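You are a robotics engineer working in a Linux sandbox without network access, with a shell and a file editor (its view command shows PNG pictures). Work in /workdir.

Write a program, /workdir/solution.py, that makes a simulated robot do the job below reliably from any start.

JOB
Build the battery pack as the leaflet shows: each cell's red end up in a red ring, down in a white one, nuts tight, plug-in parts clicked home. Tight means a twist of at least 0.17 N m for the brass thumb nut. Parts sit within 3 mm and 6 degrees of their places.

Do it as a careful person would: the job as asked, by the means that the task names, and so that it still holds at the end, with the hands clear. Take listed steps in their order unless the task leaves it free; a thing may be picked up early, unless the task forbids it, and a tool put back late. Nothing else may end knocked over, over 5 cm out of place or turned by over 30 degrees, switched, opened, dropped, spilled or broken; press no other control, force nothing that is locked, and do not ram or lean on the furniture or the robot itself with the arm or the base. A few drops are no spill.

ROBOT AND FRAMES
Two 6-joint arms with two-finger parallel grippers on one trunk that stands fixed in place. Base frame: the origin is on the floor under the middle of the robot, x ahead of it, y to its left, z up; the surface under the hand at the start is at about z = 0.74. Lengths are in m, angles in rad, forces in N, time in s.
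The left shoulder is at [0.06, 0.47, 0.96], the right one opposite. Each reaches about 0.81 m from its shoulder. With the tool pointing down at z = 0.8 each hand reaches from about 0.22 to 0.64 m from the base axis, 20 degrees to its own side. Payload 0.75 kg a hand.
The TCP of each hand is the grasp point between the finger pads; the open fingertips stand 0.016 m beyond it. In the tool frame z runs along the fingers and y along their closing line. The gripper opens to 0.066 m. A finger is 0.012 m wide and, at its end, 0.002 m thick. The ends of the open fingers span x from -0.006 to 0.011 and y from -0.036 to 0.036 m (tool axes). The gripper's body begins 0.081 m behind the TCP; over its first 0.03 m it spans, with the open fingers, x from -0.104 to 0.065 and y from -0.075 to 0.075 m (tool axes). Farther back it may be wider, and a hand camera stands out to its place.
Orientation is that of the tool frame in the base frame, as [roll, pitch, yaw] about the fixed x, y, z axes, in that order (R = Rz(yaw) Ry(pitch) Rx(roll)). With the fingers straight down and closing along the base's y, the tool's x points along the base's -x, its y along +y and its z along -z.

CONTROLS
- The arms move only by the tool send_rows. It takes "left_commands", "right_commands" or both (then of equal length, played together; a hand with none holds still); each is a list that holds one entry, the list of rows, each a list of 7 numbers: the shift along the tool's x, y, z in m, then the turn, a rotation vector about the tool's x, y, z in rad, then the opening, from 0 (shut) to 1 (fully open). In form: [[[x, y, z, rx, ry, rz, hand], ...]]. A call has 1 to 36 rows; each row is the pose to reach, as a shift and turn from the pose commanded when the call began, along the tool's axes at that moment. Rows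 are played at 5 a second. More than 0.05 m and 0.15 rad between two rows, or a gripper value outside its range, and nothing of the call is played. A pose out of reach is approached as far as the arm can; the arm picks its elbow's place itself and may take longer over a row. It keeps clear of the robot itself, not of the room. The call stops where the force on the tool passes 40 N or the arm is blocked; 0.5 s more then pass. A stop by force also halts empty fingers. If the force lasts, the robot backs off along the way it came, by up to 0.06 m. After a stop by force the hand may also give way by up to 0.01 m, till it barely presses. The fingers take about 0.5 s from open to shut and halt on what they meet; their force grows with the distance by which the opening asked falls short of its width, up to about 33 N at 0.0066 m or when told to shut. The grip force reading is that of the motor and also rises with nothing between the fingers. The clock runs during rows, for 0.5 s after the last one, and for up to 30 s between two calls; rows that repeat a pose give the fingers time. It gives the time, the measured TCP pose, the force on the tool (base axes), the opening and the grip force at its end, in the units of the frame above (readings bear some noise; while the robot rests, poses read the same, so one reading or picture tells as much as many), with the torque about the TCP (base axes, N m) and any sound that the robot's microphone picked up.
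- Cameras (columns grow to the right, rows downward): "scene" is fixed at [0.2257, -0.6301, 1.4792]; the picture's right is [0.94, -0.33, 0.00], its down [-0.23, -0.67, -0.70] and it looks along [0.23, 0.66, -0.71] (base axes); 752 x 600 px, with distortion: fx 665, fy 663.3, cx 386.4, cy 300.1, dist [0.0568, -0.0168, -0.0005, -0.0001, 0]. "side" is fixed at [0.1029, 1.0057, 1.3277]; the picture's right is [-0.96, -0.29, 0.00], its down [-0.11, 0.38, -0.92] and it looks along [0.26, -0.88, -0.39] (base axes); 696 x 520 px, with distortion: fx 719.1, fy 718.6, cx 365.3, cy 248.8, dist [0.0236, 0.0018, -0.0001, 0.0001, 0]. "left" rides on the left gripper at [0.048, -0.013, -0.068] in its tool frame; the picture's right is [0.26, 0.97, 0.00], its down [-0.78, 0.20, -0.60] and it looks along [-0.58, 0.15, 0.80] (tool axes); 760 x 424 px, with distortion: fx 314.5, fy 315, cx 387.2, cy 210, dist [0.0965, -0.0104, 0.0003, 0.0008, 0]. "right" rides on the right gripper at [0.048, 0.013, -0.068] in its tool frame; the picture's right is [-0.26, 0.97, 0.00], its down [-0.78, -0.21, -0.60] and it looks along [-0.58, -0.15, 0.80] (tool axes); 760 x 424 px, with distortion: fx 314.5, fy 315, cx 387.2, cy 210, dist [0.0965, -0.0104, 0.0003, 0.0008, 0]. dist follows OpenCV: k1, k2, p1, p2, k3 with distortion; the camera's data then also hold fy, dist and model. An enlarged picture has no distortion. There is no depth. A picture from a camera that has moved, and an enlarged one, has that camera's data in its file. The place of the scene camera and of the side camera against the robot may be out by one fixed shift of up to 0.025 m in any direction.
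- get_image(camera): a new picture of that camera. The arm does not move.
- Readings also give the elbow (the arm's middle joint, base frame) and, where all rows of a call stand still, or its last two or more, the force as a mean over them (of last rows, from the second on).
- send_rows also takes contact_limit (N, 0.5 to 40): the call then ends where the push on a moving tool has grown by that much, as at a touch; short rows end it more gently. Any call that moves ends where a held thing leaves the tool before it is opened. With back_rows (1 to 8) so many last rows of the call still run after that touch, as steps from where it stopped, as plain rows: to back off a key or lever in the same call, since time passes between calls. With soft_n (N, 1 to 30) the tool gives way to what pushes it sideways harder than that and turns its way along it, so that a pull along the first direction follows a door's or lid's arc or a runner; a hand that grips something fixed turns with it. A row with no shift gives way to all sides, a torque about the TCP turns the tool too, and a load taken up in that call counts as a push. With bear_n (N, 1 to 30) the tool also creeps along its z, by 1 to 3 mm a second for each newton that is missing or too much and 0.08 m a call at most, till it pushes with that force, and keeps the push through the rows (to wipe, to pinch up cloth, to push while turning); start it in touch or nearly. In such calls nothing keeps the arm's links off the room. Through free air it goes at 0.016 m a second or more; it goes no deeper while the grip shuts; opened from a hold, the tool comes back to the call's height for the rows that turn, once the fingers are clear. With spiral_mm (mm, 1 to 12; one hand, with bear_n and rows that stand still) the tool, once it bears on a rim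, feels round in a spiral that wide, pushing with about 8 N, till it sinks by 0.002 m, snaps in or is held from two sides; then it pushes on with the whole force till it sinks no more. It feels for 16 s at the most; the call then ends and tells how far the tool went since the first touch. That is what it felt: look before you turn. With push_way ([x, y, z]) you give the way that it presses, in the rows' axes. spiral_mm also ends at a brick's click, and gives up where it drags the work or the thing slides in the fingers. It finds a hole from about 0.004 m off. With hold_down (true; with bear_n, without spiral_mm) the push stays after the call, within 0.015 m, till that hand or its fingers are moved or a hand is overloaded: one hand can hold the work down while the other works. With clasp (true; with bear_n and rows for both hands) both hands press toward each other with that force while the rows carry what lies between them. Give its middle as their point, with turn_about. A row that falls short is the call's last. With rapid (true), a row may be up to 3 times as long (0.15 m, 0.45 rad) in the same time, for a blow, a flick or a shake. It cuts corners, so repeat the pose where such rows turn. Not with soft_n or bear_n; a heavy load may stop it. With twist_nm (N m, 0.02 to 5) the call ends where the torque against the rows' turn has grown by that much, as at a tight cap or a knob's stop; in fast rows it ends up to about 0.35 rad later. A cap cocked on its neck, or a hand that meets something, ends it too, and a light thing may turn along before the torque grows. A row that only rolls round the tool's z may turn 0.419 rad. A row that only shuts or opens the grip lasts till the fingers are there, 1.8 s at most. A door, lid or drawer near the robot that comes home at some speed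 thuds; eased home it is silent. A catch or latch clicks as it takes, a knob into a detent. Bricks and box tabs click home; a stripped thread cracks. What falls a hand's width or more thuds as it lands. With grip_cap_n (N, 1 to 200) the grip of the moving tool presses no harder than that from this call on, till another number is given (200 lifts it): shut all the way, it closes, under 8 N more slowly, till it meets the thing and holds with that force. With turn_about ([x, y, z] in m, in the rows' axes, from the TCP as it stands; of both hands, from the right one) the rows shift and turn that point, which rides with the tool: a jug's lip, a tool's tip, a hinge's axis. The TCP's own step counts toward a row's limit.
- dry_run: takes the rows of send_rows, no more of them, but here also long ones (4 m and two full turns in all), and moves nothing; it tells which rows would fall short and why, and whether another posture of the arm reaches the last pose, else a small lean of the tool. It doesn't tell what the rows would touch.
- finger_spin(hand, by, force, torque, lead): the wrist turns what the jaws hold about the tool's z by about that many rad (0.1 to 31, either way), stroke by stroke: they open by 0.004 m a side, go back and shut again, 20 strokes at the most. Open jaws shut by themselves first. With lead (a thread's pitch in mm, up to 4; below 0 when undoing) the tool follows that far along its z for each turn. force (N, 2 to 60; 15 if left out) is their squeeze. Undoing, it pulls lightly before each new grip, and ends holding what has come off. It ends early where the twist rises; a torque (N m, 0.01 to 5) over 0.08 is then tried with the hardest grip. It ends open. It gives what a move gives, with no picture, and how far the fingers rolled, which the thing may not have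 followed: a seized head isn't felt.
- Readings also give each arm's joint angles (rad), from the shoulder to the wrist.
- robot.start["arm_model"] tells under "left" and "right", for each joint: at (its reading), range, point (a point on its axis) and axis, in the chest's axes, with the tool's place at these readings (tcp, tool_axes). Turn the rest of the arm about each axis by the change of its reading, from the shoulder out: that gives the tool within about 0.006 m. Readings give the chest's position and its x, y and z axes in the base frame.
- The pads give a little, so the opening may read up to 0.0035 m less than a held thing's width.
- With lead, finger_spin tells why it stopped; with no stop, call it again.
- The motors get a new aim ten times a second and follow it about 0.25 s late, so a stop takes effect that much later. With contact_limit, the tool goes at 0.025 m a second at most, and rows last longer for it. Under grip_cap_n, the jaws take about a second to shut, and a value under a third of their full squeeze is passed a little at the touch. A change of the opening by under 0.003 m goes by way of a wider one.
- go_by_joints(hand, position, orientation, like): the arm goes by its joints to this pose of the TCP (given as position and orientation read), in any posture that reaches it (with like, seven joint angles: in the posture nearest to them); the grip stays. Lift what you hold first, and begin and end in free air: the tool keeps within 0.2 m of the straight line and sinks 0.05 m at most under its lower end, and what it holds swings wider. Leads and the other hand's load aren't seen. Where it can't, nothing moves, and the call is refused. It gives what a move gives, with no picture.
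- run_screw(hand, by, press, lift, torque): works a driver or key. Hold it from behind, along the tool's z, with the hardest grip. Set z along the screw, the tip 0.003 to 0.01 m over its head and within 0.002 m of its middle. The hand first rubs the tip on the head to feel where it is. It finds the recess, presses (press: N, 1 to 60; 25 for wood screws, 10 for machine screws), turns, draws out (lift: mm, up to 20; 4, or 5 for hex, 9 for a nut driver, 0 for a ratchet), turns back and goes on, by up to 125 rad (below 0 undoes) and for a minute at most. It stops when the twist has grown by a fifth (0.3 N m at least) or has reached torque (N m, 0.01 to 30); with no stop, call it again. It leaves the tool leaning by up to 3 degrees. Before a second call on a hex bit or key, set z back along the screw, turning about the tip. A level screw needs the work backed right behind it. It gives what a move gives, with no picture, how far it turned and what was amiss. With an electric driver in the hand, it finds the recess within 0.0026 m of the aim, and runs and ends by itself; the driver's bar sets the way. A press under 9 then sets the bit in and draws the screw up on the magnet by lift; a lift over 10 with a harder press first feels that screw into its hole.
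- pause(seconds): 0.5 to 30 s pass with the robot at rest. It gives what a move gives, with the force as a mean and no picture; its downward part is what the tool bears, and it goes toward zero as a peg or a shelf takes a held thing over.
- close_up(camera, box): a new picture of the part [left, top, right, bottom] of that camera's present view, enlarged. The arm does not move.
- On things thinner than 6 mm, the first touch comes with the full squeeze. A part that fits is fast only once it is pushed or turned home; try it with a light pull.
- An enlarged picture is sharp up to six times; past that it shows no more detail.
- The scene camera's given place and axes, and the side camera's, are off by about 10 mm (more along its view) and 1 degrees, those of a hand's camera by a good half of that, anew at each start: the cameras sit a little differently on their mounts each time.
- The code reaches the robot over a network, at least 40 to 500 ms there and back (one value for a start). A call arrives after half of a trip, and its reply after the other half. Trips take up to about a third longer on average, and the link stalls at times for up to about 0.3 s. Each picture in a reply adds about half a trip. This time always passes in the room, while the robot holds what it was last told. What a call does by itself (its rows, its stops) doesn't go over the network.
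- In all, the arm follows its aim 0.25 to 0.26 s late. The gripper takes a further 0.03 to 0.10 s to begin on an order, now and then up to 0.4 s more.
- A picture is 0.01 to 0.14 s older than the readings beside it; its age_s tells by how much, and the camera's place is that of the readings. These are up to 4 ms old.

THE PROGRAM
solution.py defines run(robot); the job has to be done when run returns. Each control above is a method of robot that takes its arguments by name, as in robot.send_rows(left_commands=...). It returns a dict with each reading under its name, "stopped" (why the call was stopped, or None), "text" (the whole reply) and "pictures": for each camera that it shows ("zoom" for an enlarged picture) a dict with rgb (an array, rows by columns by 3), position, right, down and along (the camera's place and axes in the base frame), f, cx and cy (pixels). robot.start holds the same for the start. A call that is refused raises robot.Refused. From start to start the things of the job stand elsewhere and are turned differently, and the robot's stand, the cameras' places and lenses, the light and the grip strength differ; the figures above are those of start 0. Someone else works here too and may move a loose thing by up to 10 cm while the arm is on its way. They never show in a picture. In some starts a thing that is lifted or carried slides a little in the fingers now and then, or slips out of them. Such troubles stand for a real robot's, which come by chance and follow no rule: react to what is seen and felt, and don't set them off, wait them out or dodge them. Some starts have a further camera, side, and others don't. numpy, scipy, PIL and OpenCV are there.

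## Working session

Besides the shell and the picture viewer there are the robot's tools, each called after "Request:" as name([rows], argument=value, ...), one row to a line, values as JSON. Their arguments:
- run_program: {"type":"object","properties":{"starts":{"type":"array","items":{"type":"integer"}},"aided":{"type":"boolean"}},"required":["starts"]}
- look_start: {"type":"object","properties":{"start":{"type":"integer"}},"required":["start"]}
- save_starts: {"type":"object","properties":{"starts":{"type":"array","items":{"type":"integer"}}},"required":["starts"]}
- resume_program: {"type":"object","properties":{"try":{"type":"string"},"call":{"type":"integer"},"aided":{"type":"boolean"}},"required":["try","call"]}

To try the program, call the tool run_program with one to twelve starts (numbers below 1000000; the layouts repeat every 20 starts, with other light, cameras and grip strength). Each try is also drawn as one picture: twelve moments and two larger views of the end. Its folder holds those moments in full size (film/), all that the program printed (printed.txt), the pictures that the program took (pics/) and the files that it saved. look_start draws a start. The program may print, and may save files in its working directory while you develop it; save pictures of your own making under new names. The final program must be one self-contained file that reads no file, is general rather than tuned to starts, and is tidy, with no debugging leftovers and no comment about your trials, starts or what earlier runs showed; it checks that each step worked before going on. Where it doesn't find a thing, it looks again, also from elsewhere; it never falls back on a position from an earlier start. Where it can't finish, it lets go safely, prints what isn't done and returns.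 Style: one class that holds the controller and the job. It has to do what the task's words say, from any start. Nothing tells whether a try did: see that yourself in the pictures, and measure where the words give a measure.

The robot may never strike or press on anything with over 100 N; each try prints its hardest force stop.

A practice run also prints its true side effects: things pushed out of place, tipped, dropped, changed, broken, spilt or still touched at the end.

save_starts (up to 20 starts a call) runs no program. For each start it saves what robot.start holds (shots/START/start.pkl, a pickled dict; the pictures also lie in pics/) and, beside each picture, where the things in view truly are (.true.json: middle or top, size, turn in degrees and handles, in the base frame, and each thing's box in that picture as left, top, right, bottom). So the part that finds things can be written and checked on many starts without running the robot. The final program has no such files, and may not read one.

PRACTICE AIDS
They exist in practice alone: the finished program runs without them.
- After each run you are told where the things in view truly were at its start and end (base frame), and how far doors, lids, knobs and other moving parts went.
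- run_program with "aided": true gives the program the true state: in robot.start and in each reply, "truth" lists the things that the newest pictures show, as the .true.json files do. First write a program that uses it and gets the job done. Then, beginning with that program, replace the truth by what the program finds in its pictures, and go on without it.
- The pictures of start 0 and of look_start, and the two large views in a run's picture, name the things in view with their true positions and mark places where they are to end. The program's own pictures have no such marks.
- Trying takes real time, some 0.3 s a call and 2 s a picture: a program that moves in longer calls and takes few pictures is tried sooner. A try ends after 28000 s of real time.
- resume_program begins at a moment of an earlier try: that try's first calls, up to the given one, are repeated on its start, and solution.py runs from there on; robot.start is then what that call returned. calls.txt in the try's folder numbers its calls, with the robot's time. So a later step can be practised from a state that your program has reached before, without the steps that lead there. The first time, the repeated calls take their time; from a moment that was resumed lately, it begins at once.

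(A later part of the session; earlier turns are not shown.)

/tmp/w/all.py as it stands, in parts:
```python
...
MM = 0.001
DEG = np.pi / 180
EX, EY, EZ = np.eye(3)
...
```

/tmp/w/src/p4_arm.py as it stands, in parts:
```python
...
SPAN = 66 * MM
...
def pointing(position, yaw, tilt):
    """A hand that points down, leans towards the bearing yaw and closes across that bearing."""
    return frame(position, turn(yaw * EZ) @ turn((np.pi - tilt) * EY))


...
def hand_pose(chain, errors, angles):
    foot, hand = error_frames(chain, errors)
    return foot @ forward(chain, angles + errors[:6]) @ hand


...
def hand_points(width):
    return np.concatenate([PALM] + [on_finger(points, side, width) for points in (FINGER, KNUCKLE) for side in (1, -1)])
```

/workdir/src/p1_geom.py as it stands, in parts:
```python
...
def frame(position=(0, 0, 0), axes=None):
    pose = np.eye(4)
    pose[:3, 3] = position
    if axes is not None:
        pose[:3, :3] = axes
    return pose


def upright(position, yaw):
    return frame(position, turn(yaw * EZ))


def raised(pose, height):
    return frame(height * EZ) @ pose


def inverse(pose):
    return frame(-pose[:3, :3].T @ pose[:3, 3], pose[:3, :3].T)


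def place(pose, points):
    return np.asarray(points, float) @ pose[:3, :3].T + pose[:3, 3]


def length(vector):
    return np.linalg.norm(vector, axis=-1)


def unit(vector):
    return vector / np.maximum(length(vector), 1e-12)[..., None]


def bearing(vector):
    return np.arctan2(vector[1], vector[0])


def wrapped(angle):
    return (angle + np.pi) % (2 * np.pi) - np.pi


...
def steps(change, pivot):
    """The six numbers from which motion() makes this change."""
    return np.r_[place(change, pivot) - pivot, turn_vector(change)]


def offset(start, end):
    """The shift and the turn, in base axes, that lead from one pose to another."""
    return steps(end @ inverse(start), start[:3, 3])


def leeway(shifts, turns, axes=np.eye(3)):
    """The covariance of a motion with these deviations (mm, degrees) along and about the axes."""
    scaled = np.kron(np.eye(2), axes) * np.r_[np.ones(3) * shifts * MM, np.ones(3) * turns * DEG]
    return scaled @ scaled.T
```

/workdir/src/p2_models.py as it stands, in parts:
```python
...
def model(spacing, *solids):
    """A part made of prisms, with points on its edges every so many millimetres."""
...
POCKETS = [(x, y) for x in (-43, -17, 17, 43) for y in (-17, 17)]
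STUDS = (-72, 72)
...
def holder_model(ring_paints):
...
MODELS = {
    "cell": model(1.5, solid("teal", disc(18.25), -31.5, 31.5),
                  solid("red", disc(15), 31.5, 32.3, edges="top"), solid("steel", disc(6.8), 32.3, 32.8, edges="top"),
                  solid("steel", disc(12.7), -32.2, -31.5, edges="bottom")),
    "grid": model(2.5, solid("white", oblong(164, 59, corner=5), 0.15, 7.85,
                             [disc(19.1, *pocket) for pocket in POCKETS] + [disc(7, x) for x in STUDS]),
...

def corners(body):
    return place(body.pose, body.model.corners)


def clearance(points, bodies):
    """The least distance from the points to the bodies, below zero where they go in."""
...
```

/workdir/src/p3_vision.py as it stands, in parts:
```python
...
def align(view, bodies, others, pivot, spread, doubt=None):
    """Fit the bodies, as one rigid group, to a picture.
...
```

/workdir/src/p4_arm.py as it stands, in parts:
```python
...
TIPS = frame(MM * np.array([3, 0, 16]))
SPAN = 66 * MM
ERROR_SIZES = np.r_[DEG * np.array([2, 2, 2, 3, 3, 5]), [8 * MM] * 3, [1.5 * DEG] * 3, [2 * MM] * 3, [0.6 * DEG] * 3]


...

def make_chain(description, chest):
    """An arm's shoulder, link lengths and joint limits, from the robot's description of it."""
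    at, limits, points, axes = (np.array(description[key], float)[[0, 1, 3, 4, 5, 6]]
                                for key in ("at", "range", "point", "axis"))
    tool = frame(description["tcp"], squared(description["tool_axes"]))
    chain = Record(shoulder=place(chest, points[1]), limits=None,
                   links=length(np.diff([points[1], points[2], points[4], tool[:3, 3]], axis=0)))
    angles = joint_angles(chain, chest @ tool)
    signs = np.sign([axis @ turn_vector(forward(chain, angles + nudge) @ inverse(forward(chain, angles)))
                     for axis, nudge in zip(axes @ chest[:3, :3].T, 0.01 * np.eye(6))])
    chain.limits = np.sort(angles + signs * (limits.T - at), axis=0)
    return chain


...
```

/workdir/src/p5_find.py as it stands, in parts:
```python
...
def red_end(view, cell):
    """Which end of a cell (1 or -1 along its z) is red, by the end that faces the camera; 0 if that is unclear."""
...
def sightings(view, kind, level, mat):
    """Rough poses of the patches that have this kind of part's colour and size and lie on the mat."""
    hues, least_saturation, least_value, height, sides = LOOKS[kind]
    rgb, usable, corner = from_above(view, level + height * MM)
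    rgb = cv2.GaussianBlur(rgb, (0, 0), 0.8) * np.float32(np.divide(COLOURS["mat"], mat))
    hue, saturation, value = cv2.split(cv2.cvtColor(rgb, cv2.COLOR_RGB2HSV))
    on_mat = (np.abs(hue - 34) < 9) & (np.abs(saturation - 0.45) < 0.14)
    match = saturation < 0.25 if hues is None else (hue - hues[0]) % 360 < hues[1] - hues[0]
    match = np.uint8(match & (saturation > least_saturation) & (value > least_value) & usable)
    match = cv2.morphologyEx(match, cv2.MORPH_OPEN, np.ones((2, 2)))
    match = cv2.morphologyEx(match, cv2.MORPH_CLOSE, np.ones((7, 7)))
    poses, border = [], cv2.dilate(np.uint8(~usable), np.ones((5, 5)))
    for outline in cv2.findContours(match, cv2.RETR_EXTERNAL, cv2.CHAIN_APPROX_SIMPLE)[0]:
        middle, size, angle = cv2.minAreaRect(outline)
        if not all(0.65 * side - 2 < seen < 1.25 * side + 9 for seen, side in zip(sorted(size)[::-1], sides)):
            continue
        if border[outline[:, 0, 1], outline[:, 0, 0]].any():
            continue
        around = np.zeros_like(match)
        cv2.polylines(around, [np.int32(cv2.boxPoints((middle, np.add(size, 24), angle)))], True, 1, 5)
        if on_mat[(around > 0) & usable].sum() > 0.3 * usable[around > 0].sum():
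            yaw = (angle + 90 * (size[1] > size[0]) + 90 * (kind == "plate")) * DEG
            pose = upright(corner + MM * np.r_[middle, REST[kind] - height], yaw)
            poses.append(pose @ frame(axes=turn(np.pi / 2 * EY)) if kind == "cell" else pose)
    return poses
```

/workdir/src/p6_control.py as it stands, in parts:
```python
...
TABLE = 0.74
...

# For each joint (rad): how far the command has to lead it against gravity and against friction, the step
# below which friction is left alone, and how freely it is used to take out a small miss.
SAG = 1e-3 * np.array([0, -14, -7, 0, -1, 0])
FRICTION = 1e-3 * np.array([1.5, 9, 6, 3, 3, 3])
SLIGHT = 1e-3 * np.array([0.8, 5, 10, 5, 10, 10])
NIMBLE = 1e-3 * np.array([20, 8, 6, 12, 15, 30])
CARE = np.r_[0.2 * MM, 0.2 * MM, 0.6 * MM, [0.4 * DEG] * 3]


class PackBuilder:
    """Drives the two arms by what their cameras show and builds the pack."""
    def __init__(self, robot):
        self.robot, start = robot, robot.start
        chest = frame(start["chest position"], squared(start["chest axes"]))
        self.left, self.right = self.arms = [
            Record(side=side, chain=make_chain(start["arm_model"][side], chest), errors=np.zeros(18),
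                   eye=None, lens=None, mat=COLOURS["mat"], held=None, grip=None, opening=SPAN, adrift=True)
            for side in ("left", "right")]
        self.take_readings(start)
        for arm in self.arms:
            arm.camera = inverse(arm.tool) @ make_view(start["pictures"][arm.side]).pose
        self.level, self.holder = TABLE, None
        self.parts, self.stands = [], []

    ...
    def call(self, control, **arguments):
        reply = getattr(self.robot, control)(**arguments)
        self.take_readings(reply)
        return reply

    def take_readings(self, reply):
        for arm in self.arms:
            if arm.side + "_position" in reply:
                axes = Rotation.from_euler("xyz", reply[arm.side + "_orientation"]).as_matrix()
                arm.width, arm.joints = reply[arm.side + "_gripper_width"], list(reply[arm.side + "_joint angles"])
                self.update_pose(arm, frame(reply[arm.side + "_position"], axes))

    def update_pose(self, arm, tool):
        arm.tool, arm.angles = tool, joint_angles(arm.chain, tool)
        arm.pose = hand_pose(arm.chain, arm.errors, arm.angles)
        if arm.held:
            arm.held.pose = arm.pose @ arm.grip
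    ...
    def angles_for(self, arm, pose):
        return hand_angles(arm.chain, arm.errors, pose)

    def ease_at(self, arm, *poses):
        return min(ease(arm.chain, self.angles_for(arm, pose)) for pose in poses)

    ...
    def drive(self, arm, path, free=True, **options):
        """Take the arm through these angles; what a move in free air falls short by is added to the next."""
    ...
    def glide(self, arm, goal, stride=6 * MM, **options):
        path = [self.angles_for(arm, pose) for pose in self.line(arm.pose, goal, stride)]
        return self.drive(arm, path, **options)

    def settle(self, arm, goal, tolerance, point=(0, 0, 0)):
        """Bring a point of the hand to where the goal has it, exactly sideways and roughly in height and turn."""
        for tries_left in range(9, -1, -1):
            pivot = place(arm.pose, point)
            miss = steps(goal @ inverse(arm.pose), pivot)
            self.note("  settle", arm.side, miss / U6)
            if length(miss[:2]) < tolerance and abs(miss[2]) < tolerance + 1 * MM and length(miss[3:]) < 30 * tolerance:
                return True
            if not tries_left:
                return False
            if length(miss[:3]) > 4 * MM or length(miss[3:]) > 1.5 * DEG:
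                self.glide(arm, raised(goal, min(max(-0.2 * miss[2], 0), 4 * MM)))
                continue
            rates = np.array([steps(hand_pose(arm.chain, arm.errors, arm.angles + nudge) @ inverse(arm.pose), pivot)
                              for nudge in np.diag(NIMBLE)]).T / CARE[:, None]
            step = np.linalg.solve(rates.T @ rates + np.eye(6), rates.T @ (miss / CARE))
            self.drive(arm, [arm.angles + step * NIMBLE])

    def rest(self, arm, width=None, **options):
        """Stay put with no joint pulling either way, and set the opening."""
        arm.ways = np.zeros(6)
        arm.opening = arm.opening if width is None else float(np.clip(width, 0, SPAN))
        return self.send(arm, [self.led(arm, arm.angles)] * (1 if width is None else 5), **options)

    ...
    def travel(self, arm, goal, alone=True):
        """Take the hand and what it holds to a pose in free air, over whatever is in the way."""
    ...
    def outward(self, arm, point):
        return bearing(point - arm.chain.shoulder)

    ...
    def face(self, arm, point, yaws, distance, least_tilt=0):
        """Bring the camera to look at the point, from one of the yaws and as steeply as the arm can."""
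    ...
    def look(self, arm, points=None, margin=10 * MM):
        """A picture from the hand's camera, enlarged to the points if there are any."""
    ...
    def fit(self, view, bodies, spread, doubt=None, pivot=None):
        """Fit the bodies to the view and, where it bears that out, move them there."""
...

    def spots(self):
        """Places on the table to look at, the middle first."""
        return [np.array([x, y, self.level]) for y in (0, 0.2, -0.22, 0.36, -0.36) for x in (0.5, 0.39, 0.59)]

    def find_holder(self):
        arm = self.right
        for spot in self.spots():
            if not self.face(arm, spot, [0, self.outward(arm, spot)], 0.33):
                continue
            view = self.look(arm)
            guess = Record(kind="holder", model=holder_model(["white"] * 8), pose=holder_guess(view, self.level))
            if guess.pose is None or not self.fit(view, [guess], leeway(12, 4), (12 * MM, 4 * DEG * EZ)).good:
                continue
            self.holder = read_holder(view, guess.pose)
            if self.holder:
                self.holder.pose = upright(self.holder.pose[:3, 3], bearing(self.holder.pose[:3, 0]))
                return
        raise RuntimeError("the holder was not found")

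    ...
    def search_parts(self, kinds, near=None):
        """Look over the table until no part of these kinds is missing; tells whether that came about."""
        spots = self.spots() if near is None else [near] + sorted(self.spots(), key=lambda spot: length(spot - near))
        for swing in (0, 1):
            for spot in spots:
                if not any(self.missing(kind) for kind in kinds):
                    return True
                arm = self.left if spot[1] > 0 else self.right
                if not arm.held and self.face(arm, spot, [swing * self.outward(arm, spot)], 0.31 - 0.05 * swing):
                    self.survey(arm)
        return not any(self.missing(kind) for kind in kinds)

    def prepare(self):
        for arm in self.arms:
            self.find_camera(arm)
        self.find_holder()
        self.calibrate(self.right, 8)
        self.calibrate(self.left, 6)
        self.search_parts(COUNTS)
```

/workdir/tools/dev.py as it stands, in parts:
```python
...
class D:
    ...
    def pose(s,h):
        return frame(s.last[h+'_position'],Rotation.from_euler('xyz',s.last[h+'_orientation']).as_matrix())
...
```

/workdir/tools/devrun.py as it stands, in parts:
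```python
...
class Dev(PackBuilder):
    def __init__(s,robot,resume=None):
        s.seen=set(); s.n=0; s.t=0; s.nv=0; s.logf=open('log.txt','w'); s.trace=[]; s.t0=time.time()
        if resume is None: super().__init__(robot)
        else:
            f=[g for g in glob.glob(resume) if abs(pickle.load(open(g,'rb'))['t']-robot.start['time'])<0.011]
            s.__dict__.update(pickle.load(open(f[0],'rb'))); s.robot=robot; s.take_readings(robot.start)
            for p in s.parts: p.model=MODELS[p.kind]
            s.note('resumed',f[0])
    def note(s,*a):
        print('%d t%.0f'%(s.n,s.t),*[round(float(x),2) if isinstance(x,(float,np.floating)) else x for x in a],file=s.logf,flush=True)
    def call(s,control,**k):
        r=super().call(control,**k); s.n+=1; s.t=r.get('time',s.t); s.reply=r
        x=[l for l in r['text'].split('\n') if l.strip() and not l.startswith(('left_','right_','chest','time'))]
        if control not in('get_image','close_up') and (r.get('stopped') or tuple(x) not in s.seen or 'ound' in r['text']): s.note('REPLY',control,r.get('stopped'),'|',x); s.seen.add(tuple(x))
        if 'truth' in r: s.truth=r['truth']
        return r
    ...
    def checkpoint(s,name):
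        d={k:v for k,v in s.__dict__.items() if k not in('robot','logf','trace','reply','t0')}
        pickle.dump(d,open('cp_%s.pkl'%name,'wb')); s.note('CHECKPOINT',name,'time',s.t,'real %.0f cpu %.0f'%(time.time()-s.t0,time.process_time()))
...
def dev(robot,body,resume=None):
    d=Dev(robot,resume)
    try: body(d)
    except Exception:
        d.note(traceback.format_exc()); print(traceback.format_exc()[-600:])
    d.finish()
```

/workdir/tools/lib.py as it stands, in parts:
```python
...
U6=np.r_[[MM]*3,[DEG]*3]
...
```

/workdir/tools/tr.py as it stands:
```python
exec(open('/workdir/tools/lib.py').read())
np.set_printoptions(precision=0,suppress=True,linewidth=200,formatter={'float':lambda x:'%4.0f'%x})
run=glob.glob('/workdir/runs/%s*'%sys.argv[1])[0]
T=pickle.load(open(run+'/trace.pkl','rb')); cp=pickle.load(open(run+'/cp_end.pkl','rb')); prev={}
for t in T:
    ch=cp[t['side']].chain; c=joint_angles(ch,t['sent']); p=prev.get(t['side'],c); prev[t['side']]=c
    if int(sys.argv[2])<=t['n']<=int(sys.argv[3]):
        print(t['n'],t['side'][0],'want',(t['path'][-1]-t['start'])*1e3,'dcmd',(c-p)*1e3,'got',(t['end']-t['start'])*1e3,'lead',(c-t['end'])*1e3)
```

```bash
cd /workdir && python3 - <<'E'
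s=open('src/p5_find.py').read()
s=s.replace("poses, border = [], cv2.dilate(np.uint8(~usable), np.ones((5, 5)))","poses, border = [], cv2.dilate(np.uint8(~usable), np.ones((5, 5)), borderValue=1)")
open('src/p5_find.py','w').write(s)

s=open('src/p6_control.py').read()
s=s.replace("[0, -14, -7, 0, -1, 0]","[0, -16, -8, 0, 0, 0]").replace("[1.5, 9, 6, 3, 3, 3]","[1.5, 10.5, 7.5, 4, 3, 3]")
s=s.replace('''CARE = np.r_[0.2 * MM, 0.2 * MM, 0.6 * MM, [0.4 * DEG] * 3]
''','')
a=s.index('    def settle(self'); b=s.index('    def rest(self')
s=s[:a]+'''    def settle(self, arm, goal, tolerance, points=np.zeros((1, 3))):
        """Bring points that go with the hand to where the goal has them, above all sideways."""
        def misses(pose):
            miss = place(goal, points) - place(pose, points)
            return np.r_[miss[:, :2].ravel() / len(points) ** 0.5, miss[:, 2].mean() / 3, offset(pose, goal)[3:] * 0.03]

        for tries_left in range(9, -1, -1):
            miss, swing = place(goal, points) - place(arm.pose, points), length(offset(arm.pose, goal)[3:])
            drop = -miss[:, 2].mean()
            self.note("  settle", arm.side, length(miss[:, :2]).max() / MM, steps(goal @ inverse(arm.pose), place(arm.pose, points).mean(0)) / U6)
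            if length(miss[:, :2]).max() < tolerance and abs(drop) < tolerance + 1 * MM and swing < 30 * tolerance:
                return True
            if not tries_left:
                return False
            if length(miss).max() > 4 * MM or swing > 1.5 * DEG:
                self.glide(arm, raised(goal, np.clip(0.1 * drop, 0, 3 * MM)))
                continue
            now = misses(arm.pose)
            rates = np.array([now - misses(hand_pose(arm.chain, arm.errors, arm.angles + nudge))
                              for nudge in np.diag(NIMBLE)]).T
            step = np.linalg.solve(rates.T @ rates + (0.2 * MM) ** 2 * np.eye(6), rates.T @ now)
            self.drive(arm, [arm.angles + 0.85 * step * NIMBLE])

'''+s[b:]
a=s.index('    def spots(self'); b=s.index('    def find_holder')
s=s[:a]+'''    def spots(self, near=None):
        """Places on the table to look at, row by row or outwards from a point."""
        spots = [np.array([x, y, self.level]) for x in (0.38, 0.5, 0.29) for y in (0.2, 0.1, 0, -0.13, -0.27, -0.38, 0.3)]
        return spots if near is None else sorted(spots, key=lambda spot: length(spot + 0.06 * EX - near))

'''+s[b:]
s=s.replace('''        for spot in self.spots():
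            if not self.face(arm, spot, [0, self.outward(arm, spot)], 0.33):''','''        for spot in self.spots(np.array([0.55, -0.02, self.level])):
            if not self.face(arm, spot, [0, self.outward(arm, spot)], 0.33):''')
s=s.replace('''        spots = self.spots() if near is None else [near] + sorted(self.spots(), key=lambda spot: length(spot - near))
        for swing in (0, 1):
            for spot in spots:''','''        for swing in (0, 1):
            for spot in self.spots(near):''')
s=s.replace("0.31 - 0.05 * swing","0.33 - 0.05 * swing")
s=s.replace('''        self.take_readings(reply)
        return reply

    def take_readings''','''        self.take_readings(reply)
        for arm in self.arms:
            if arm.held and arm.width < arm.held_width - 3 * MM:
                part, arm.held, arm.adrift = arm.held, None, True
                self.forget(part, "slipped from the fingers")
        return reply

    def forget(self, part, why):
        """Drop a part from what is known, so that it is looked for again."""
        self.parts = [other for other in self.parts if other is not part]
        self.last_seen = part.pose[:3, 3]
        raise RuntimeError(f"the {part.kind} {why}")

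    def take_readings''')
s=s.replace("self.level, self.holder = TABLE, None","self.level, self.holder, self.last_seen = TABLE, None, None")
open('src/p6_control.py','w').write(s)

s=open('src/p2_models.py').read()
s=s.replace('''def corners(body):''','''def holds(width, places, bearings):
    """Ways to grip a part: the width between the pads, their middle (mm) and the hand's bearing, in the part's frame."""
    return [(width * MM, MM * np.array(middle), yaw * DEG) for middle in places for yaw in bearings]


ALL_ROUND = range(0, 360, 15)
HOLDS = {
    "grid": holds(59, [(0, 0, 4.5)], (0, 180)),
    "cover": holds(59, [(0, 0, 4.5)], (0, 180)),
    "plate": holds(10.4, [(0, y, 11.5) for y in (0, 11, -11)], (90, 270)) + holds(41.3, [(0, 0, 11)], (0, 180)),
    "nut": holds(23.6, [(0, 0, 8.5)], ALL_ROUND),
    "board": holds(30, [(0, 8, 7)], (90, 270)) + holds(9.8, [(0, 8, 7)], (0, 180)),
    "fuse": holds(18.2, [(0, 0, 15)], (90, 270)) + holds(5, [(0, 0, 15)], (0, 180)),
    "probe": holds(12.8, [(0, 0, 36)], ALL_ROUND),
}


def fitting(base, turns, entry, points):
    """How a part goes in: what carries it, the turns (degrees) that leave it the same, how high above its seat it
    first meets anything, and the points of it (mm) that have to line up."""
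    return Record(base=base, turns=np.array(turns) * DEG, entry=entry * MM, points=MM * np.array(points, float))


FITTINGS = {
    "cell": fitting("holder", ALL_ROUND, 22, [(0, 0, 32)]),
    "grid": fitting("holder", (0, 180), 43, [(x, 0, 0) for x in STUDS]),
    "plate": fitting("grid", (0, 180), 9, [(x, 0, 0) for x in (-13, 13)]),
    "cover": fitting("holder", (0,), 15, [(x, 0, 0) for x in STUDS]),
    "nut": fitting("holder", ALL_ROUND, 7, [(0, 0, 0)]),
    "board": fitting("cover", (0,), 6, [(x, 8, -6) for x in (-15, 15)]),
    "fuse": fitting("cover", (0, 180), 7, [(x, 0, 0) for x in (-5, 5)]),
    "probe": fitting("cover", ALL_ROUND, 26, [(0, 0, 0)]),
}
# The seats that follow the cells', in the leaflet's order, each in the frame of what carries it (mm).
SEATS = [("grid", (0, 0, 62)), ("plate", (-30, 0, 13)), ("plate", (30, 0, 13)), ("cover", (0, 0, 90)),
         ("nut", (STUDS[0], 0, 98)), ("nut", (STUDS[1], 0, 98)),
         ("board", (33.3, 0, 21)), ("fuse", (-36, 8, 10.3)), ("probe", (-0.6, -14.1, -18))]


def corners(body):''')
open('src/p2_models.py','w').write(s)
E
cat > src/p7_work.py <<'E'
    # ------------------------------------------------------------------------ choosing grips

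    def merit(self, arm, pose, width, bodies, rise=45 * MM):
        """How well a hand fits at this pose and above it: over 0 where it can be, 1 where it has room to spare."""
        freedom = (self.ease_at(arm, pose, raised(pose, rise)) - 0.1) / 0.3
        if freedom < 0:
            return freedom
        points = place(pose, hand_points(width))
        return min(freedom, min(points[:, 2].min() - self.level, clearance(points, bodies)) / (2 * MM), 1)

    def best_goal(self, arm, part, grip, width, target):
        """The merit and the pose of the hand that best sets a part, so gripped, on the target."""
        bodies = self.bodies(part)
        goals = [target @ upright(0, yaw) @ inverse(grip) for yaw in FITTINGS[part.kind].turns]
        merits = [self.merit(arm, goal, width + 2 * RELEASE, bodies) - 0.05 * abs(self.angles_for(arm, goal)[5])
                  for goal in goals]
        return max(merits), goals[np.argmax(merits)]

    def best_hold(self, arm, part, target):
        """The grip with which the arm best takes an upright part from where it is to the target."""
        best = Record(merit=-np.inf)
        for tilt in np.arange(0, 43, 3) * DEG:
            for rank, (width, middle, yaw) in enumerate(HOLDS[part.kind]):
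                grip = inverse(pointing(middle, yaw, tilt) @ frame(PAD * EZ))
                hand = part.pose @ inverse(grip)
                cost = 0.6 * tilt + 0.2 * (width != HOLDS[part.kind][0][0]) + 0.05 * abs(self.angles_for(arm, hand)[5])
                if 1 - cost < best.merit:
                    continue
                merit = self.merit(arm, hand, min(width + 2 * APPROACH, SPAN), self.bodies(part))
                if merit - cost > max(best.merit, -0.5):
                    merit = min(merit, self.best_goal(arm, part, grip, width, target)[0])
                    if merit > 0 and merit - cost > best.merit:
                        best = Record(merit=merit - cost, grip=grip, width=width, tilt=tilt, yaw=yaw, middle=middle)
        return best

    # ------------------------------------------------------------------------ picking up

    def locate(self, arm, part):
        """Fit a loose part in an enlarged picture."""
        view = self.look(arm, corners(part))
        if not self.fit(view, [part], leeway((4, 4, 1.5), (0.7, 0.7, 8)), (7 * MM, 5 * DEG * EZ)).good:
            self.forget(part, "is not where it was")
        return view

    def squeeze(self, arm, part, width):
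        """Shut the fingers on the part."""
        self.rest(arm, 0)
        self.note("gripped", part.kind, arm.width / MM)
        if not width - 4 * MM < arm.width < width + 2.5 * MM:
            raise RuntimeError(f"the fingers missed the {part.kind}")
        arm.held, arm.held_width, arm.grip = part, arm.width, inverse(arm.pose) @ part.pose

    def pick(self, arm, part, hold, width):
        """Pick the part up; hold gives the hand's pose for the part's."""
        arm.opening = min(width + 2 * APPROACH, SPAN)
        self.travel(arm, raised(hold(part.pose), 40 * MM))
        self.locate(arm, part)
        goal = hold(part.pose)
        self.settle(arm, raised(goal, 20 * MM), 2.5 * MM)
        self.settle(arm, goal, 1.3 * MM)
        self.squeeze(arm, part, width)
        self.glide(arm, raised(arm.pose, 40 * MM))

    def let_go(self, arm, room):
        arm.held = None
        self.rest(arm, arm.held_width + 1.5 * MM + 2 * room)

    def check_grip(self, arm, view):
        """Measure in the view how the held part sits in the fingers."""
        part, axes = arm.held, arm.pose[:3, :3]
        result = self.fit(view, [part], leeway((2, 1, 2), (1.5, 5, 1.5), axes), (5 * MM, 6 * DEG * axes[:, 1]),
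                          place(arm.pose, -PAD * EZ))
        if not result.good:
            raise RuntimeError(f"the {part.kind} is not seen in the fingers")
        arm.grip = inverse(arm.pose) @ part.pose
        self.note("grip", arm.grip[:3, 3] / MM, arm.grip[:3, 2] / DEG)

    # ------------------------------------------------------------------------ cells

    def read_cell(self, arm, cell):
        """Look at one end of a lying cell and turn its frame so that z runs to the red end."""
        ahead = self.outward(arm, cell.pose[:3, 3])
        yaw = min((bearing(way * cell.pose[:3, 2]) for way in (1, -1)), key=lambda yaw: abs(wrapped(yaw - ahead)))
        for tilt in (20, 30):
            if self.face(arm, cell.pose[:3, 3], [yaw, yaw + 0.4, yaw - 0.4], 0.17, tilt * DEG):
                view = self.locate(arm, cell)
                end = red_end(view, cell)
                self.note("red end", end * cell.pose[:3, 2])
                if end:
                    cell.pose = cell.pose @ frame(axes=np.diag([1, end, end]))
                    return
        raise RuntimeError("the cell's red end was not made out")

    def hand_over(self, up, tilt):
        """Pass the cell from the left hand to the right one, which takes it by its upper end."""
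        giver, taker, cell = self.left, self.right, self.left.held
        self.travel(giver, pointing([0.385, 0, self.level + 0.11], -94 * DEG, 54 * DEG) @ upright(0, np.pi))
        self.rest(giver)

        def hold():
            axis = up * cell.pose[:3, 2]
            across = unit(np.cross(EZ, -axis))
            return frame(cell.pose[:3, 3], np.c_[np.cross(across, axis), across, axis]) @ cell_hold(tilt)

        taker.opening = 34 * MM
        self.travel(taker, hold() @ frame(-45 * MM * EZ), alone=False)
        view = self.look(taker, corners(cell))
        if not self.fit(view, [cell], leeway(5, 3), (10 * MM, 0 * EZ)).good:
            raise RuntimeError("the cell is not seen in the left hand")
        self.note("red end", red_end(view, cell), up)
        giver.grip, goal = inverse(giver.pose) @ cell.pose, hold()
        self.settle(taker, goal @ frame(-20 * MM * EZ), 3 * MM)
        self.settle(taker, goal, 1.5 * MM)
        self.squeeze(taker, cell, 18 * MM)
        self.let_go(giver, 8 * MM)
        self.glide(giver, giver.pose @ frame(-45 * MM * EZ))

    def fetch_cell(self, seat):
        """Get a cell into the right hand, the right way up for its seat."""
        up, target = int(np.sign(seat.local[2, 2])), self.target(seat)
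        cell = min(self.loose("cell"), key=lambda part: part.pose[1, 3] + 2 * part.pose[0, 3])
        tilt = max(np.arange(5, 31, 5) * DEG, key=lambda tilt: self.best_goal(
            self.right, cell, inverse(frame(axes=np.diag([1, up, up])) @ cell_hold(tilt)), 18 * MM, target)[0] - 0.6 * tilt)
        self.note("tilt", tilt / DEG)
        self.read_cell(self.left, cell)
        self.pick(self.left, cell, lambda pose: pointing(pose[:3, 3] - PAD * EZ, bearing(-up * pose[:3, 2]), 0), 18 * MM)
        self.hand_over(up, tilt)
        return self.right

    # ------------------------------------------------------------------------ setting in

    def list_seats(self):
        """All seats in the leaflet's order, the cells' from the farthest to the nearest."""
        seats = [Record(kind="cell", part=None, local=frame(MM * np.r_[pocket, 42.8], np.diag([1, up, up])))
                 for pocket, up in zip(POCKETS, np.where(np.array(self.holder.paints) == "red", 1, -1))]
        seats.sort(key=lambda seat: -length(self.target(seat)[:3, 3] - self.right.chain.shoulder))
        return seats + [Record(kind=kind, part=None, local=frame(MM * np.array(spot))) for kind, spot in SEATS]

    def loose(self, kind):
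        return [part for part in self.parts if part.kind == kind and part.seat is None]

    def pack(self, *but):
        return [body for body in self.bodies(*but) if body is self.holder or getattr(body, "seat", None)]

    def target(self, seat):
        return next(body for body in self.pack() if body.kind == FITTINGS[seat.kind].base).pose @ seat.local

    def sight_pack(self, view, pivot, *but):
        """The small motion that takes the pack from where it is reckoned to where the view shows it."""
        pack = self.pack(*but)
        result = align(view, pack, self.bodies(*pack), pivot, leeway(1.5, 0.3), (4 * MM, 0 * EZ))
        self.note("pack", view.name, result.share, round(result.count), steps(result.change, pivot) / U6, np.sqrt(np.diag(result.spread)) / U6)
        if result.share < 0.45:
            raise RuntimeError("the pack is not seen")
        return result.change

    def line_up(self, arm, seat, height):
        """Hold the part this high over its seat and look; gives the hand's pose that sets it in."""
        part, target = arm.held, self.target(seat)
        goal = self.best_goal(arm, part, arm.grip, arm.held_width, target)[1]
        target = goal @ arm.grip
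        self.travel(arm, frame(LOOKOUT.get(seat.kind, 0) * EX) @ raised(goal, height))
        view = self.look(arm, np.r_[corners(part), place(target, part.model.corners), target[:3, 3] + 25 * MM * np.r_[np.eye(3), -np.eye(3)][[0, 1, 3, 4]]], 6 * MM)
        self.check_grip(arm, view)
        return self.sight_pack(view, target[:3, 3]) @ target @ inverse(arm.grip)

    def insert(self, arm, seat):
        part, fitting = arm.held, FITTINGS[seat.kind]
        target = self.target(seat)
        clear = 80 * MM if seat.kind == "cell" else fitting.entry + 20 * MM
        goal = self.line_up(arm, seat, clear)
        points = place(arm.grip, fitting.points * (1, 1, -np.sign(target[2, 2])) if seat.kind == "cell" else fitting.points)
        if seat.kind == "cell":
            self.settle(arm, raised(goal, clear - 10 * MM), 2.5 * MM, points)
        self.settle(arm, raised(goal, fitting.entry + 10 * MM), 1.5 * MM, points)
        if seat.kind not in LOOKOUT:
            target = goal @ arm.grip
            near = place(goal, points)
            view = self.look(arm, np.r_[corners(part), near + 30 * MM * EX, near - 30 * MM * EX, near + 30 * MM * EY, near - 30 * MM * EY], 4 * MM)
            self.check_grip(arm, view)
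            target = self.best_goal(arm, part, arm.grip, arm.held_width, self.target(seat))[1] @ arm.grip
            goal = self.sight_pack(view, target[:3, 3]) @ target @ inverse(arm.grip)
        self.settle(arm, raised(goal, fitting.entry + 3 * MM), 0.5 * MM, points)
        for height in (fitting.entry - 6 * MM, -3 * MM):
            self.glide(arm, raised(goal, height), 3 * MM, free=False)
            self.note("in", height / MM, steps(goal @ inverse(arm.pose), place(arm.pose, points).mean(0)) / U6, self.reply[arm.side + "_force"])
            if offset(raised(goal, max(height, 0)), arm.pose)[2] > 3.5 * MM:
                raise RuntimeError("stuck")
        return goal

    def leave(self, arm, seat):
        """Let go of a seated part, rise and check in a picture that it sits right."""
        part, target = arm.held, self.target(seat)
        self.let_go(arm, RELEASE)
        self.glide(arm, raised(arm.pose, 45 * MM), free=False)
        if seat.kind in LOOKOUT:
            self.travel(arm, frame(LOOKOUT[seat.kind] * EX + 20 * MM * EZ) @ arm.pose)
        part.pose = min((target @ upright(0, yaw) for yaw in FITTINGS[seat.kind].turns), key=lambda pose: length(offset(pose, part.pose)[3:]))
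        nominal = part.pose
        view = self.look(arm, corners(part), 20 * MM)
        view.pose = inverse(self.sight_pack(view, target[:3, 3], part)) @ view.pose
        result = self.fit(view, [part], leeway(1.5, 1.5), (4 * MM, 0 * EZ))
        miss = offset(nominal, part.pose)
        if not result.good or length(miss[:3]) > 2.5 * MM:
            raise RuntimeError(f"the {part.kind} does not sit right")
        part.seat, seat.part = seat, part

    def fetch(self, arm, seat):
        part = min(self.loose(seat.kind), key=lambda part: length(part.pose[:3, 3] - self.holder.pose[:3, 3]))
        hold = self.best_hold(arm, part, self.target(seat))
        self.note("hold", vars(hold))
        self.pick(arm, part, lambda pose: pose @ inverse(hold.grip), hold.width)
        return arm

    def fill(self, seat):
        self.note("SEAT", seat.kind, seat.local[:3, 3] / MM, seat.local[2, 2])
        arm = self.fetch_cell(seat) if seat.kind == "cell" else self.fetch(self.right, seat)
        self.insert(arm, seat)
        self.leave(arm, seat)
E
python3 - <<'E'
s=open('/workdir/src/p4_arm.py').read()
s=s.replace('''SPAN = 66 * MM
''','''SPAN = 66 * MM
PAD = 5 * MM
''')
s=s.replace('''def make_chain(''','''def cell_hold(tilt):
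    """The hand's pose, in the frame of a standing cell, that holds it by its upper end."""
    return pointing(23 * MM * EZ, 0, tilt) @ frame(PAD * EZ)


def make_chain(''')
open('/workdir/src/p4_arm.py','w').write(s)
s=open('/workdir/src/p6_control.py').read()
s=s.replace('''# For each joint''','''APPROACH, RELEASE = 5 * MM, 2.5 * MM
LOOKOUT = {"grid": -60 * MM, "cover": -60 * MM}
# For each joint''')
open('/workdir/src/p6_control.py','w').write(s)
s=open('/workdir/tools/devrun.py').read()
s=s.replace("not l.startswith(('left_','right_','chest','time'))","not l.startswith(('left_','right_','chest','time')) and 'joints allow' not in l")
s=s.replace("            for p in s.parts: p.model=MODELS[p.kind]\n","            for p in s.parts: p.model=MODELS[p.kind]\n            s.holder.model=holder_model(s.holder.paints)\n            for st,(k,sp) in zip(s.seats[8:],SEATS): st.kind=k; st.local=frame(MM*np.array(sp))\n")
open('/workdir/tools/devrun.py','w').write(s)
E
cat > solution.py <<'E'
exec(open('/workdir/tools/devrun.py').read())
def body(d):
    d.prepare()
    d.seats=d.list_seats()
    d.checkpoint('prepared')
    for k,s in enumerate(d.seats[:9]):
        d.fill(s)
        d.checkpoint('seat%d'%k)
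def run(robot): dev(robot,body)
E
cat > /tmp/a.py <<'E'
exec(open('tools/lib.py').read())
cp=pickle.load(open('runs/010_start12/cp_prepared.pkl','rb'))
d=PackBuilder.__new__(PackBuilder); d.__dict__.update(cp); d.note=print
L,R=d.left,d.right
for p in d.parts: p.model=MODELS[p.kind]
d.seats=d.list_seats()
for s in d.seats:
    t=time.time(); T=d.target(s)
    if s.kind=='cell':
        up=int(s.local[2,2]); c=Record(kind='cell',model=MODELS['cell'],pose=T,seat=s)
        print([round(d.best_goal(R,c,inverse(frame(axes=np.diag([1,up,up]))@cell_hold(t*DEG)),.018,T)[0],2) for t in range(5,31,5)],time.time()-t)
        d.parts.append(c)
    else:
        p=d.loose(s.kind)[0]
        for a in(L,R):
            h=d.best_hold(a,p,T); print(s.kind,a.side,round(h.merit,2),*([h.width/MM,h.tilt/DEG,h.yaw/DEG,h.middle/MM] if h.merit>-9 else []),round(time.time()-t,1))
        if s.kind in('plate','nut'):
            M=upright([.385,0,d.level],bearing(T[:3,0])); P=p.pose
            h=d.best_hold(L,p,M); print('  relay L',round(h.merit,2),*([h.width/MM,h.tilt/DEG,h.yaw/DEG,h.middle/MM] if h.merit>-9 else []))
            p.pose=M; h=d.best_hold(R,p,T); print('  relay R',round(h.merit,2),*([h.width/MM,h.tilt/DEG,h.yaw/DEG,h.middle/MM] if h.merit>-9 else []))
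        p.pose=T; p.seat=s
E
python3 /tmp/a.py
```

```text
[np.float64(-1.32), np.float64(-1.32), np.float64(-1.32), np.float64(-0.22), np.float64(0.5), np.float64(0.72)] 0.13916969299316406
[np.float64(-1.32), np.float64(-1.33), np.float64(-0.27), np.float64(0.54), np.float64(0.78), np.float64(0.81)] 0.18315386772155762
[np.float64(-1.32), np.float64(-1.32), np.float64(0.07), np.float64(0.64), np.float64(0.86), np.float64(0.84)] 0.19074368476867676
[np.float64(-1.32), np.float64(-0.04), np.float64(0.64), np.float64(0.88), np.float64(0.99), np.float64(0.93)] 0.2624931335449219
[np.float64(-1.32), np.float64(0.06), np.float64(0.67), np.float64(0.91), np.float64(0.98), np.float64(0.95)] 0.3233318328857422
[np.float64(-0.17), np.float64(0.63), np.float64(0.89), np.float64(0.99), np.float64(0.97), np.float64(0.94)] 0.42954397201538086
[np.float64(0.29), np.float64(0.77), np.float64(0.99), np.float64(0.99), np.float64(0.97), np.float64(0.94)] 0.5769836902618408
[np.float64(0.7), np.float64(0.81), np.float64(0.77), np.float64(0.83), np.float64(0.86), np.float64(0.87)] 0.698267936706543
grid left -inf 0.0
grid right 0.29 59.0 33.0 180.0 [0.  0.  4.5] 0.3
plate left -0.14 41.3 39.0 0.0 [ 0.  0. 11.] 0.3
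plate right -inf 0.3
  relay L 0.61 10.4 14.999999999999998 90.0 [  0.  -11.   11.5]
  relay R 0.31 10.4 36.0 90.0 [  0.  -11.   11.5]
plate left -inf 0.3
plate right -inf 0.3
  relay L 0.46 10.4 24.0 90.0 [  0.  -11.   11.5]
  relay R 0.56 10.4 18.0 90.0 [  0.  -11.   11.5]
cover left -inf 0.0
cover right 0.45 59.0 33.0 180.0 [0.  0.  4.5] 0.2
nut left -0.05 23.6 29.999999999999996 285.0 [0.  0.  8.5] 1.0
nut right -inf 1.1
  relay L -0.05 23.6 29.999999999999996 285.0 [0.  0.  8.5]
  relay R 0.37 23.6 33.0 90.0 [0.  0.  8.5]
nut left -inf 1.0
nut right -inf 1.2
  relay L 0.26 23.6 24.0 119.99999999999999 [0.  0.  8.5]
  relay R 0.78 23.6 14.999999999999998 150.0 [0.  0.  8.5]
board left -inf 0.0
board right 0.53 30.0 18.0 90.0 [0. 8. 7.] 0.1
fuse left -inf 0.0
fuse right -0.11 5.0 36.0 0.0 [ 0.  0. 15.] 0.3
probe left -inf 0.2
probe right 0.64 12.8 24.0 165.0 [ 0.  0. 36.] 6.7
```

Request:
run_program(starts=[12])

```text
start 12: the program ran to its end; ended at 281 s after 154 calls; force stops 0; side effects: pack cell is still touched; picture: runs/011_start12/film.png
truly, at the start (base frame, m): teal lithium cell middle [0.375, 0.245, 0.757], turned 90.0 degrees; teal lithium cell middle [0.375, 0.195, 0.757], turned 90.0 degrees; teal lithium cell middle [0.375, 0.145, 0.757], turned 90.0 degrees; teal lithium cell middle [0.375, 0.095, 0.757], turned 90.0 degrees; teal lithium cell middle [0.475, 0.245, 0.757], turned 90.0 degrees; teal lithium cell middle [0.475, 0.195, 0.757], turned 90.0 degrees; teal lithium cell middle [0.475, 0.145, 0.757], turned 90.0 degrees; teal lithium cell middle [0.475, 0.095, 0.757], turned 90.0 degrees; cell spacer grid middle [0.365, -0.272, 0.769], turned -90.0 degrees; copper contact plate middle [0.585, 0.225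, 0.756], turned -90.0 degrees; copper contact plate middle [0.585, 0.14, 0.756], turned -90.0 degrees; battery pack cover middle [0.46, -0.272, 0.767], turned -90.0 degrees; brass thumb nut middle [0.555, 0.078, 0.754], turned 90.0 degrees; brass thumb nut middle [0.61, 0.078, 0.754], turned 90.0 degrees; green temperature probe middle [0.57, -0.262, 0.772], turned -90.0 degrees; blue blade fuse middle [0.57, -0.21, 0.761], turned -90.0 degrees
truly, at the end (base frame, m): teal lithium cell middle [0.375, 0.245, 0.757], turned 90.0 degrees; teal lithium cell middle [0.375, 0.195, 0.757], turned 90.0 degrees; teal lithium cell middle [0.375, 0.145, 0.757], turned 90.0 degrees; teal lithium cell middle [0.522, -0.007, 0.81], turned 135.0 degrees; teal lithium cell middle [0.475, 0.245, 0.757], turned 90.0 degrees; teal lithium cell middle [0.475, 0.195, 0.757], turned 90.0 degrees; teal lithium cell middle [0.475, 0.145, 0.757], turned 90.0 degrees; teal lithium cell middle [0.475, 0.095, 0.757], turned 90.0 degrees; cell spacer grid middle [0.365, -0.272, 0.769], turned -90.0 degrees; copper contact plate middle [0.585, 0.225, 0.756], turned -90.0 degrees; copper contact plate middle [0.585, 0.14, 0.756], turned -90.0 degrees; battery pack cover middle [0.46, -0.272, 0.767], turned -90.0 degrees; brass thumb nut middle [0.555, 0.078, 0.754], turned 90.0 degrees; brass thumb nut middle [0.61, 0.078, 0.754], turned 90.0 degrees; green temperature probe middle [0.57, -0.262, 0.772], turned -90.0 degrees; blue blade fuse middle [0.57, -0.21, 0.761], turned -90.0 degrees
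Traceback (most recent call last):
  File "<string>", line 47, in dev
  File "solution.py", line 7, in body
    d.fill(s)
    ~~~~~~^^^
  File "all.py", line 1376, in fill
    self.insert(arm, seat)
    ~~~~~~~~~~~^^^^^^^^^^^
  File "all.py", line 1346, in insert
    raise RuntimeError("stuck")
RuntimeError: stuck
```

```bash
cd /workdir && grep -v " rms\| fit v00[0-7]" runs/011_start12/log.txt | cut -c1-200 | grep -v "^ \|^Trace"; python3 tools/tr.py 011 150 160
```

```text
3 t2 REPLY go_by_joints None | []
7 t8 cal right 0.87 [-3.8  1.3 -2.9 -2.6 -0.3  0.2]
9 t15 cal right 0.81 [-14.9   6.6   7.    0.8  -1.8  -0.9]
11 t19 cal right 0.78 [-0.7  0.2 -0.3 -0.1  0.2  0.3]
13 t23 cal right 0.89 [ 0.5  0.9 -1.1  0.2  0.1 -0. ]
15 t28 cal right 0.83 [-0.  -0.1 -0.2 -0.   0.1 -0. ]
17 t34 cal right 0.91 [ 0.2  0.7  1.5  0.1  0.1 -0.1]
19 t38 cal right 0.8 [-1.1  0.2 -0.3  0.   0.  -0.1]
21 t42 cal right 0.88 [-0.2  0.3  0.1  0.   0.   0. ]
24 t48 cal left 0.86 [ -6.5 -16.5  15.2  -4.3   0.5   0.9]
27 t57 cal left 0.88 [-2.9 -3.9 -3.4 -0.1  0.4 -0.4]
29 t61 cal left 0.88 [ 0.2 -0.3  1.3  0.  -0.   0. ]
31 t65 cal left 0.92 [-0.3  0.2 -0.1  0.1  0.   0.1]
33 t70 cal left 0.78 [-0.1  0.8  0.6 -0.   0.   0.1]
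35 t74 cal left 0.87 [-0.3  0.5  0.7  0.  -0.  -0. ]
37 t82 seen cell [477.5 248.5 755. ] -90 [np.float64(0.93)]
37 t82 seen cell [377.3 247.7 754.9] -90 [np.float64(0.83)]
37 t82 seen cell [477.4 198.3 754.9] -89 [np.float64(0.84)]
37 t82 seen cell [378.1 197.6 754.9] -90 [np.float64(0.88)]
37 t82 seen plate [587.8 229.  746. ] 0 [np.float64(0.98)]
37 t82 seen plate [588.2 143.7 745.9] 0 [np.float64(0.98)]
39 t85 seen cell [477.3 148.3 754.9] -90 [np.float64(0.83)]
39 t85 seen cell [380.7 147.7 755. ] 90 [np.float64(0.77)]
39 t85 seen cell [477.6  98.2 754.9] -90 [np.float64(0.85)]
39 t85 seen cell [378.   97.5 754.9] -90 [np.float64(0.88)]
39 t85 seen nut [613.2  82.  745.9] -90 [np.float64(0.7)]
39 t85 seen nut [558.4  81.7 745.8] -135 [np.float64(0.93)]
42 t92 seen fuse [ 574.4 -206.5  750.2] -177 [np.float64(0.84)]
44 t95 seen board [ 573.8 -327.2  759.7] -1 [np.float64(0.28), np.float64(0.64)]
44 t95 seen probe [ 574.3 -258.8  747.9] -115 [np.float64(0.69)]
59 t118 seen cover [ 464.7 -269.4  756.5] 0 [np.float64(0.47), np.float64(0.96)]
121 t215 fit v0121 grid 0.94 449 [-1.1 -1.3  0.3 -0.  -0.1 -0.3] [0.4 0.2 0.6 0.4 0.4 0.3]
121 t215 seen grid [ 369.7 -270.2  756.5] -180 [np.float64(0.94)]
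121 t215 CHECKPOINT prepared time 215.3 real 260 cpu 29
121 t215 SEAT cell [-43.   17.   42.8] -1.0
121 t215 tilt 30.0
123 t219 fit v0123 cell 0.66 92 [-0.7 -0.4  1.1 -0.   0.2  0.1] [0.2 0.  0.3 0.7 0.4 0.1]
123 t219 red end [ 1.  0. -0.]
125 t222 fit v0125 cell 0.72 93 [ 0.4 -0.1 -0.5 -0.   0.5  0.1] [0.1 0.  0.3 0.7 0.5 0.1]
125 t222   settle left 0.14 [ -0.    0.1 -20.    0.6   0.2   0.4]
126 t224   settle left 0.73 [-0.7 -0.2 -2.8 -0.2 -0.3 -0.1]
126 t224   settle left 0.73 [ -0.7  -0.2 -22.8  -0.2  -0.3  -0.1]
127 t226   settle left 0.26 [-0.3 -0.1 -2.   0.1  0.3 -0.1]
128 t228 gripped cell 16.9
133 t242 fit v0133 cell 0.57 51 [ 0.9  0.8  1.1  0.3 -0.2 -0.2] [0.1 0.8 0.2 0.4 1.7 2.4]
133 t242 red end 1 -1
133 t242   settle right 27.76 [ 2.1 27.7  0.2  1.4 -0.9  0.1]
134 t244   settle right 0.56 [ 0.1  0.5  0.4 -0.1  0.  -0. ]
134 t244   settle right 18.73 [ 1.7 18.7 -7.9 -0.1  0.  -0. ]
135 t246   settle right 1.09 [ 0.7 -0.9 -0.8  0.   0.2 -0.2]
136 t248 gripped cell 16.9
141 t262 fit v0141 cell 0.79 88 [ 1.3 -0.3 -0.6  0.5 -0.3  0. ] [0.2 0.1 0.2 0.1 0.2 1.5]
141 t262 grip [11.7  0.1 14.9] [28.3  0.  49.8]
141 t262 pack v0141 0.78 10 [ 0.2 -0.  -0.   0.1  0.1 -0. ] [0.5 0.7 1.5 0.3 0.3 0.3]
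141 t262   settle right 1.43 [-1.4 -0.3 -7.9 -0.3  0.2  0.2]
142 t264   settle right 1.69 [-1.7 -0.  -1.4 -0.  -0.  -0. ]
142 t264   settle right 1.69 [ -1.7  -0.  -39.4  -0.   -0.   -0. ]
143 t267   settle right 4.31 [ 3.7  2.1 -0.5  0.1 -0.4  0.2]
144 t268   settle right 0.89 [ 0.2 -0.9 -0.5  0.  -0.   0.2]
145 t268 fit v0145 cell 0.85 94 [ 0.3  0.1 -0.2 -0.1  0.2  0. ] [0.2 0.1 0.1 0.1 0.2 1.5]
145 t268 grip [11.6  0.1 15.1] [28.5  0.  49.7]
145 t268 pack v0145 0.92 81 [ 0.3  0.3  0.3 -0.3  0.2  0.1] [0.1 0.1 0.2 0.1 0.1 0.1]
145 t268   settle right 1.33 [ 1.2 -0.6 -7.5 -0.1 -0.2  0.2]
146 t270   settle right 3.7 [-3.  -2.1 -5.4 -0.5  0.7 -0.3]
147 t272   settle right 0.81 [-0.2  0.8  1.4  0.2  0.  -0.2]
148 t273   settle right 1.04 [ 0.8  0.7  1.9  0.1 -0.4  0.3]
149 t274   settle right 1.12 [ 1.   0.6  2.   0.2 -0.3 -0.1]
150 t275   settle right 0.58 [ 0.4  0.4  1.7  0.3  0.  -0.1]
151 t277   settle right 1.12 [ 0.9 -0.7  1.6  0.1 -0.1 -0.1]
152 t278   settle right 0.8 [ 0.8 -0.1  1.7  0.2 -0.2 -0.1]
153 t279   settle right 0.44 [-0.4 -0.2  0.5  0.  -0.2  0.2]
154 t281 in 16.0 [ -0.6   0.7 -20.   -0.2   0.    0.2] [3.9, 5.3, 3.1]
154 t281 Traceback (most recent call last):
RuntimeError: stuck

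154 t281 CHECKPOINT end time 280.9 real 336 cpu 31
150 r want [  -0   -2   -0   -1   -2    1] dcmd [  -0   -2   -0   -1   -2    1] got [   2   -1    1   -9   -3    5] lead [   0  -13  -14    5   -2   -3]
151 r want [  -1   -2   -0    3   -0    0] dcmd [  -4   -2   -0    3   -0    0] got [  -0    0   -0    7   -2   -4] lead [  -3  -15  -14    1   -0    1]
152 r want [  -1   -2   -0   -0    1    1] dcmd [  -1   -2   -0   -0    1    1] got [  -1    1   -1    0    3   -1] lead [  -4  -18  -13    0   -2    3]
153 r want [  -1   -2   -0   -0   -0    1] dcmd [  -1   -2   -0   -0   -0    1] got [  -1    1   -6   -1    3    6] lead [  -3  -21   -7    1   -5   -1]
154 r want [   0    7   17   -0  -26   -3] dcmd [   0    7   32   -0  -26   -3] got [  -1   -1   20    1  -24   -1] lead [  -2  -13    5   -1   -8   -4]
```

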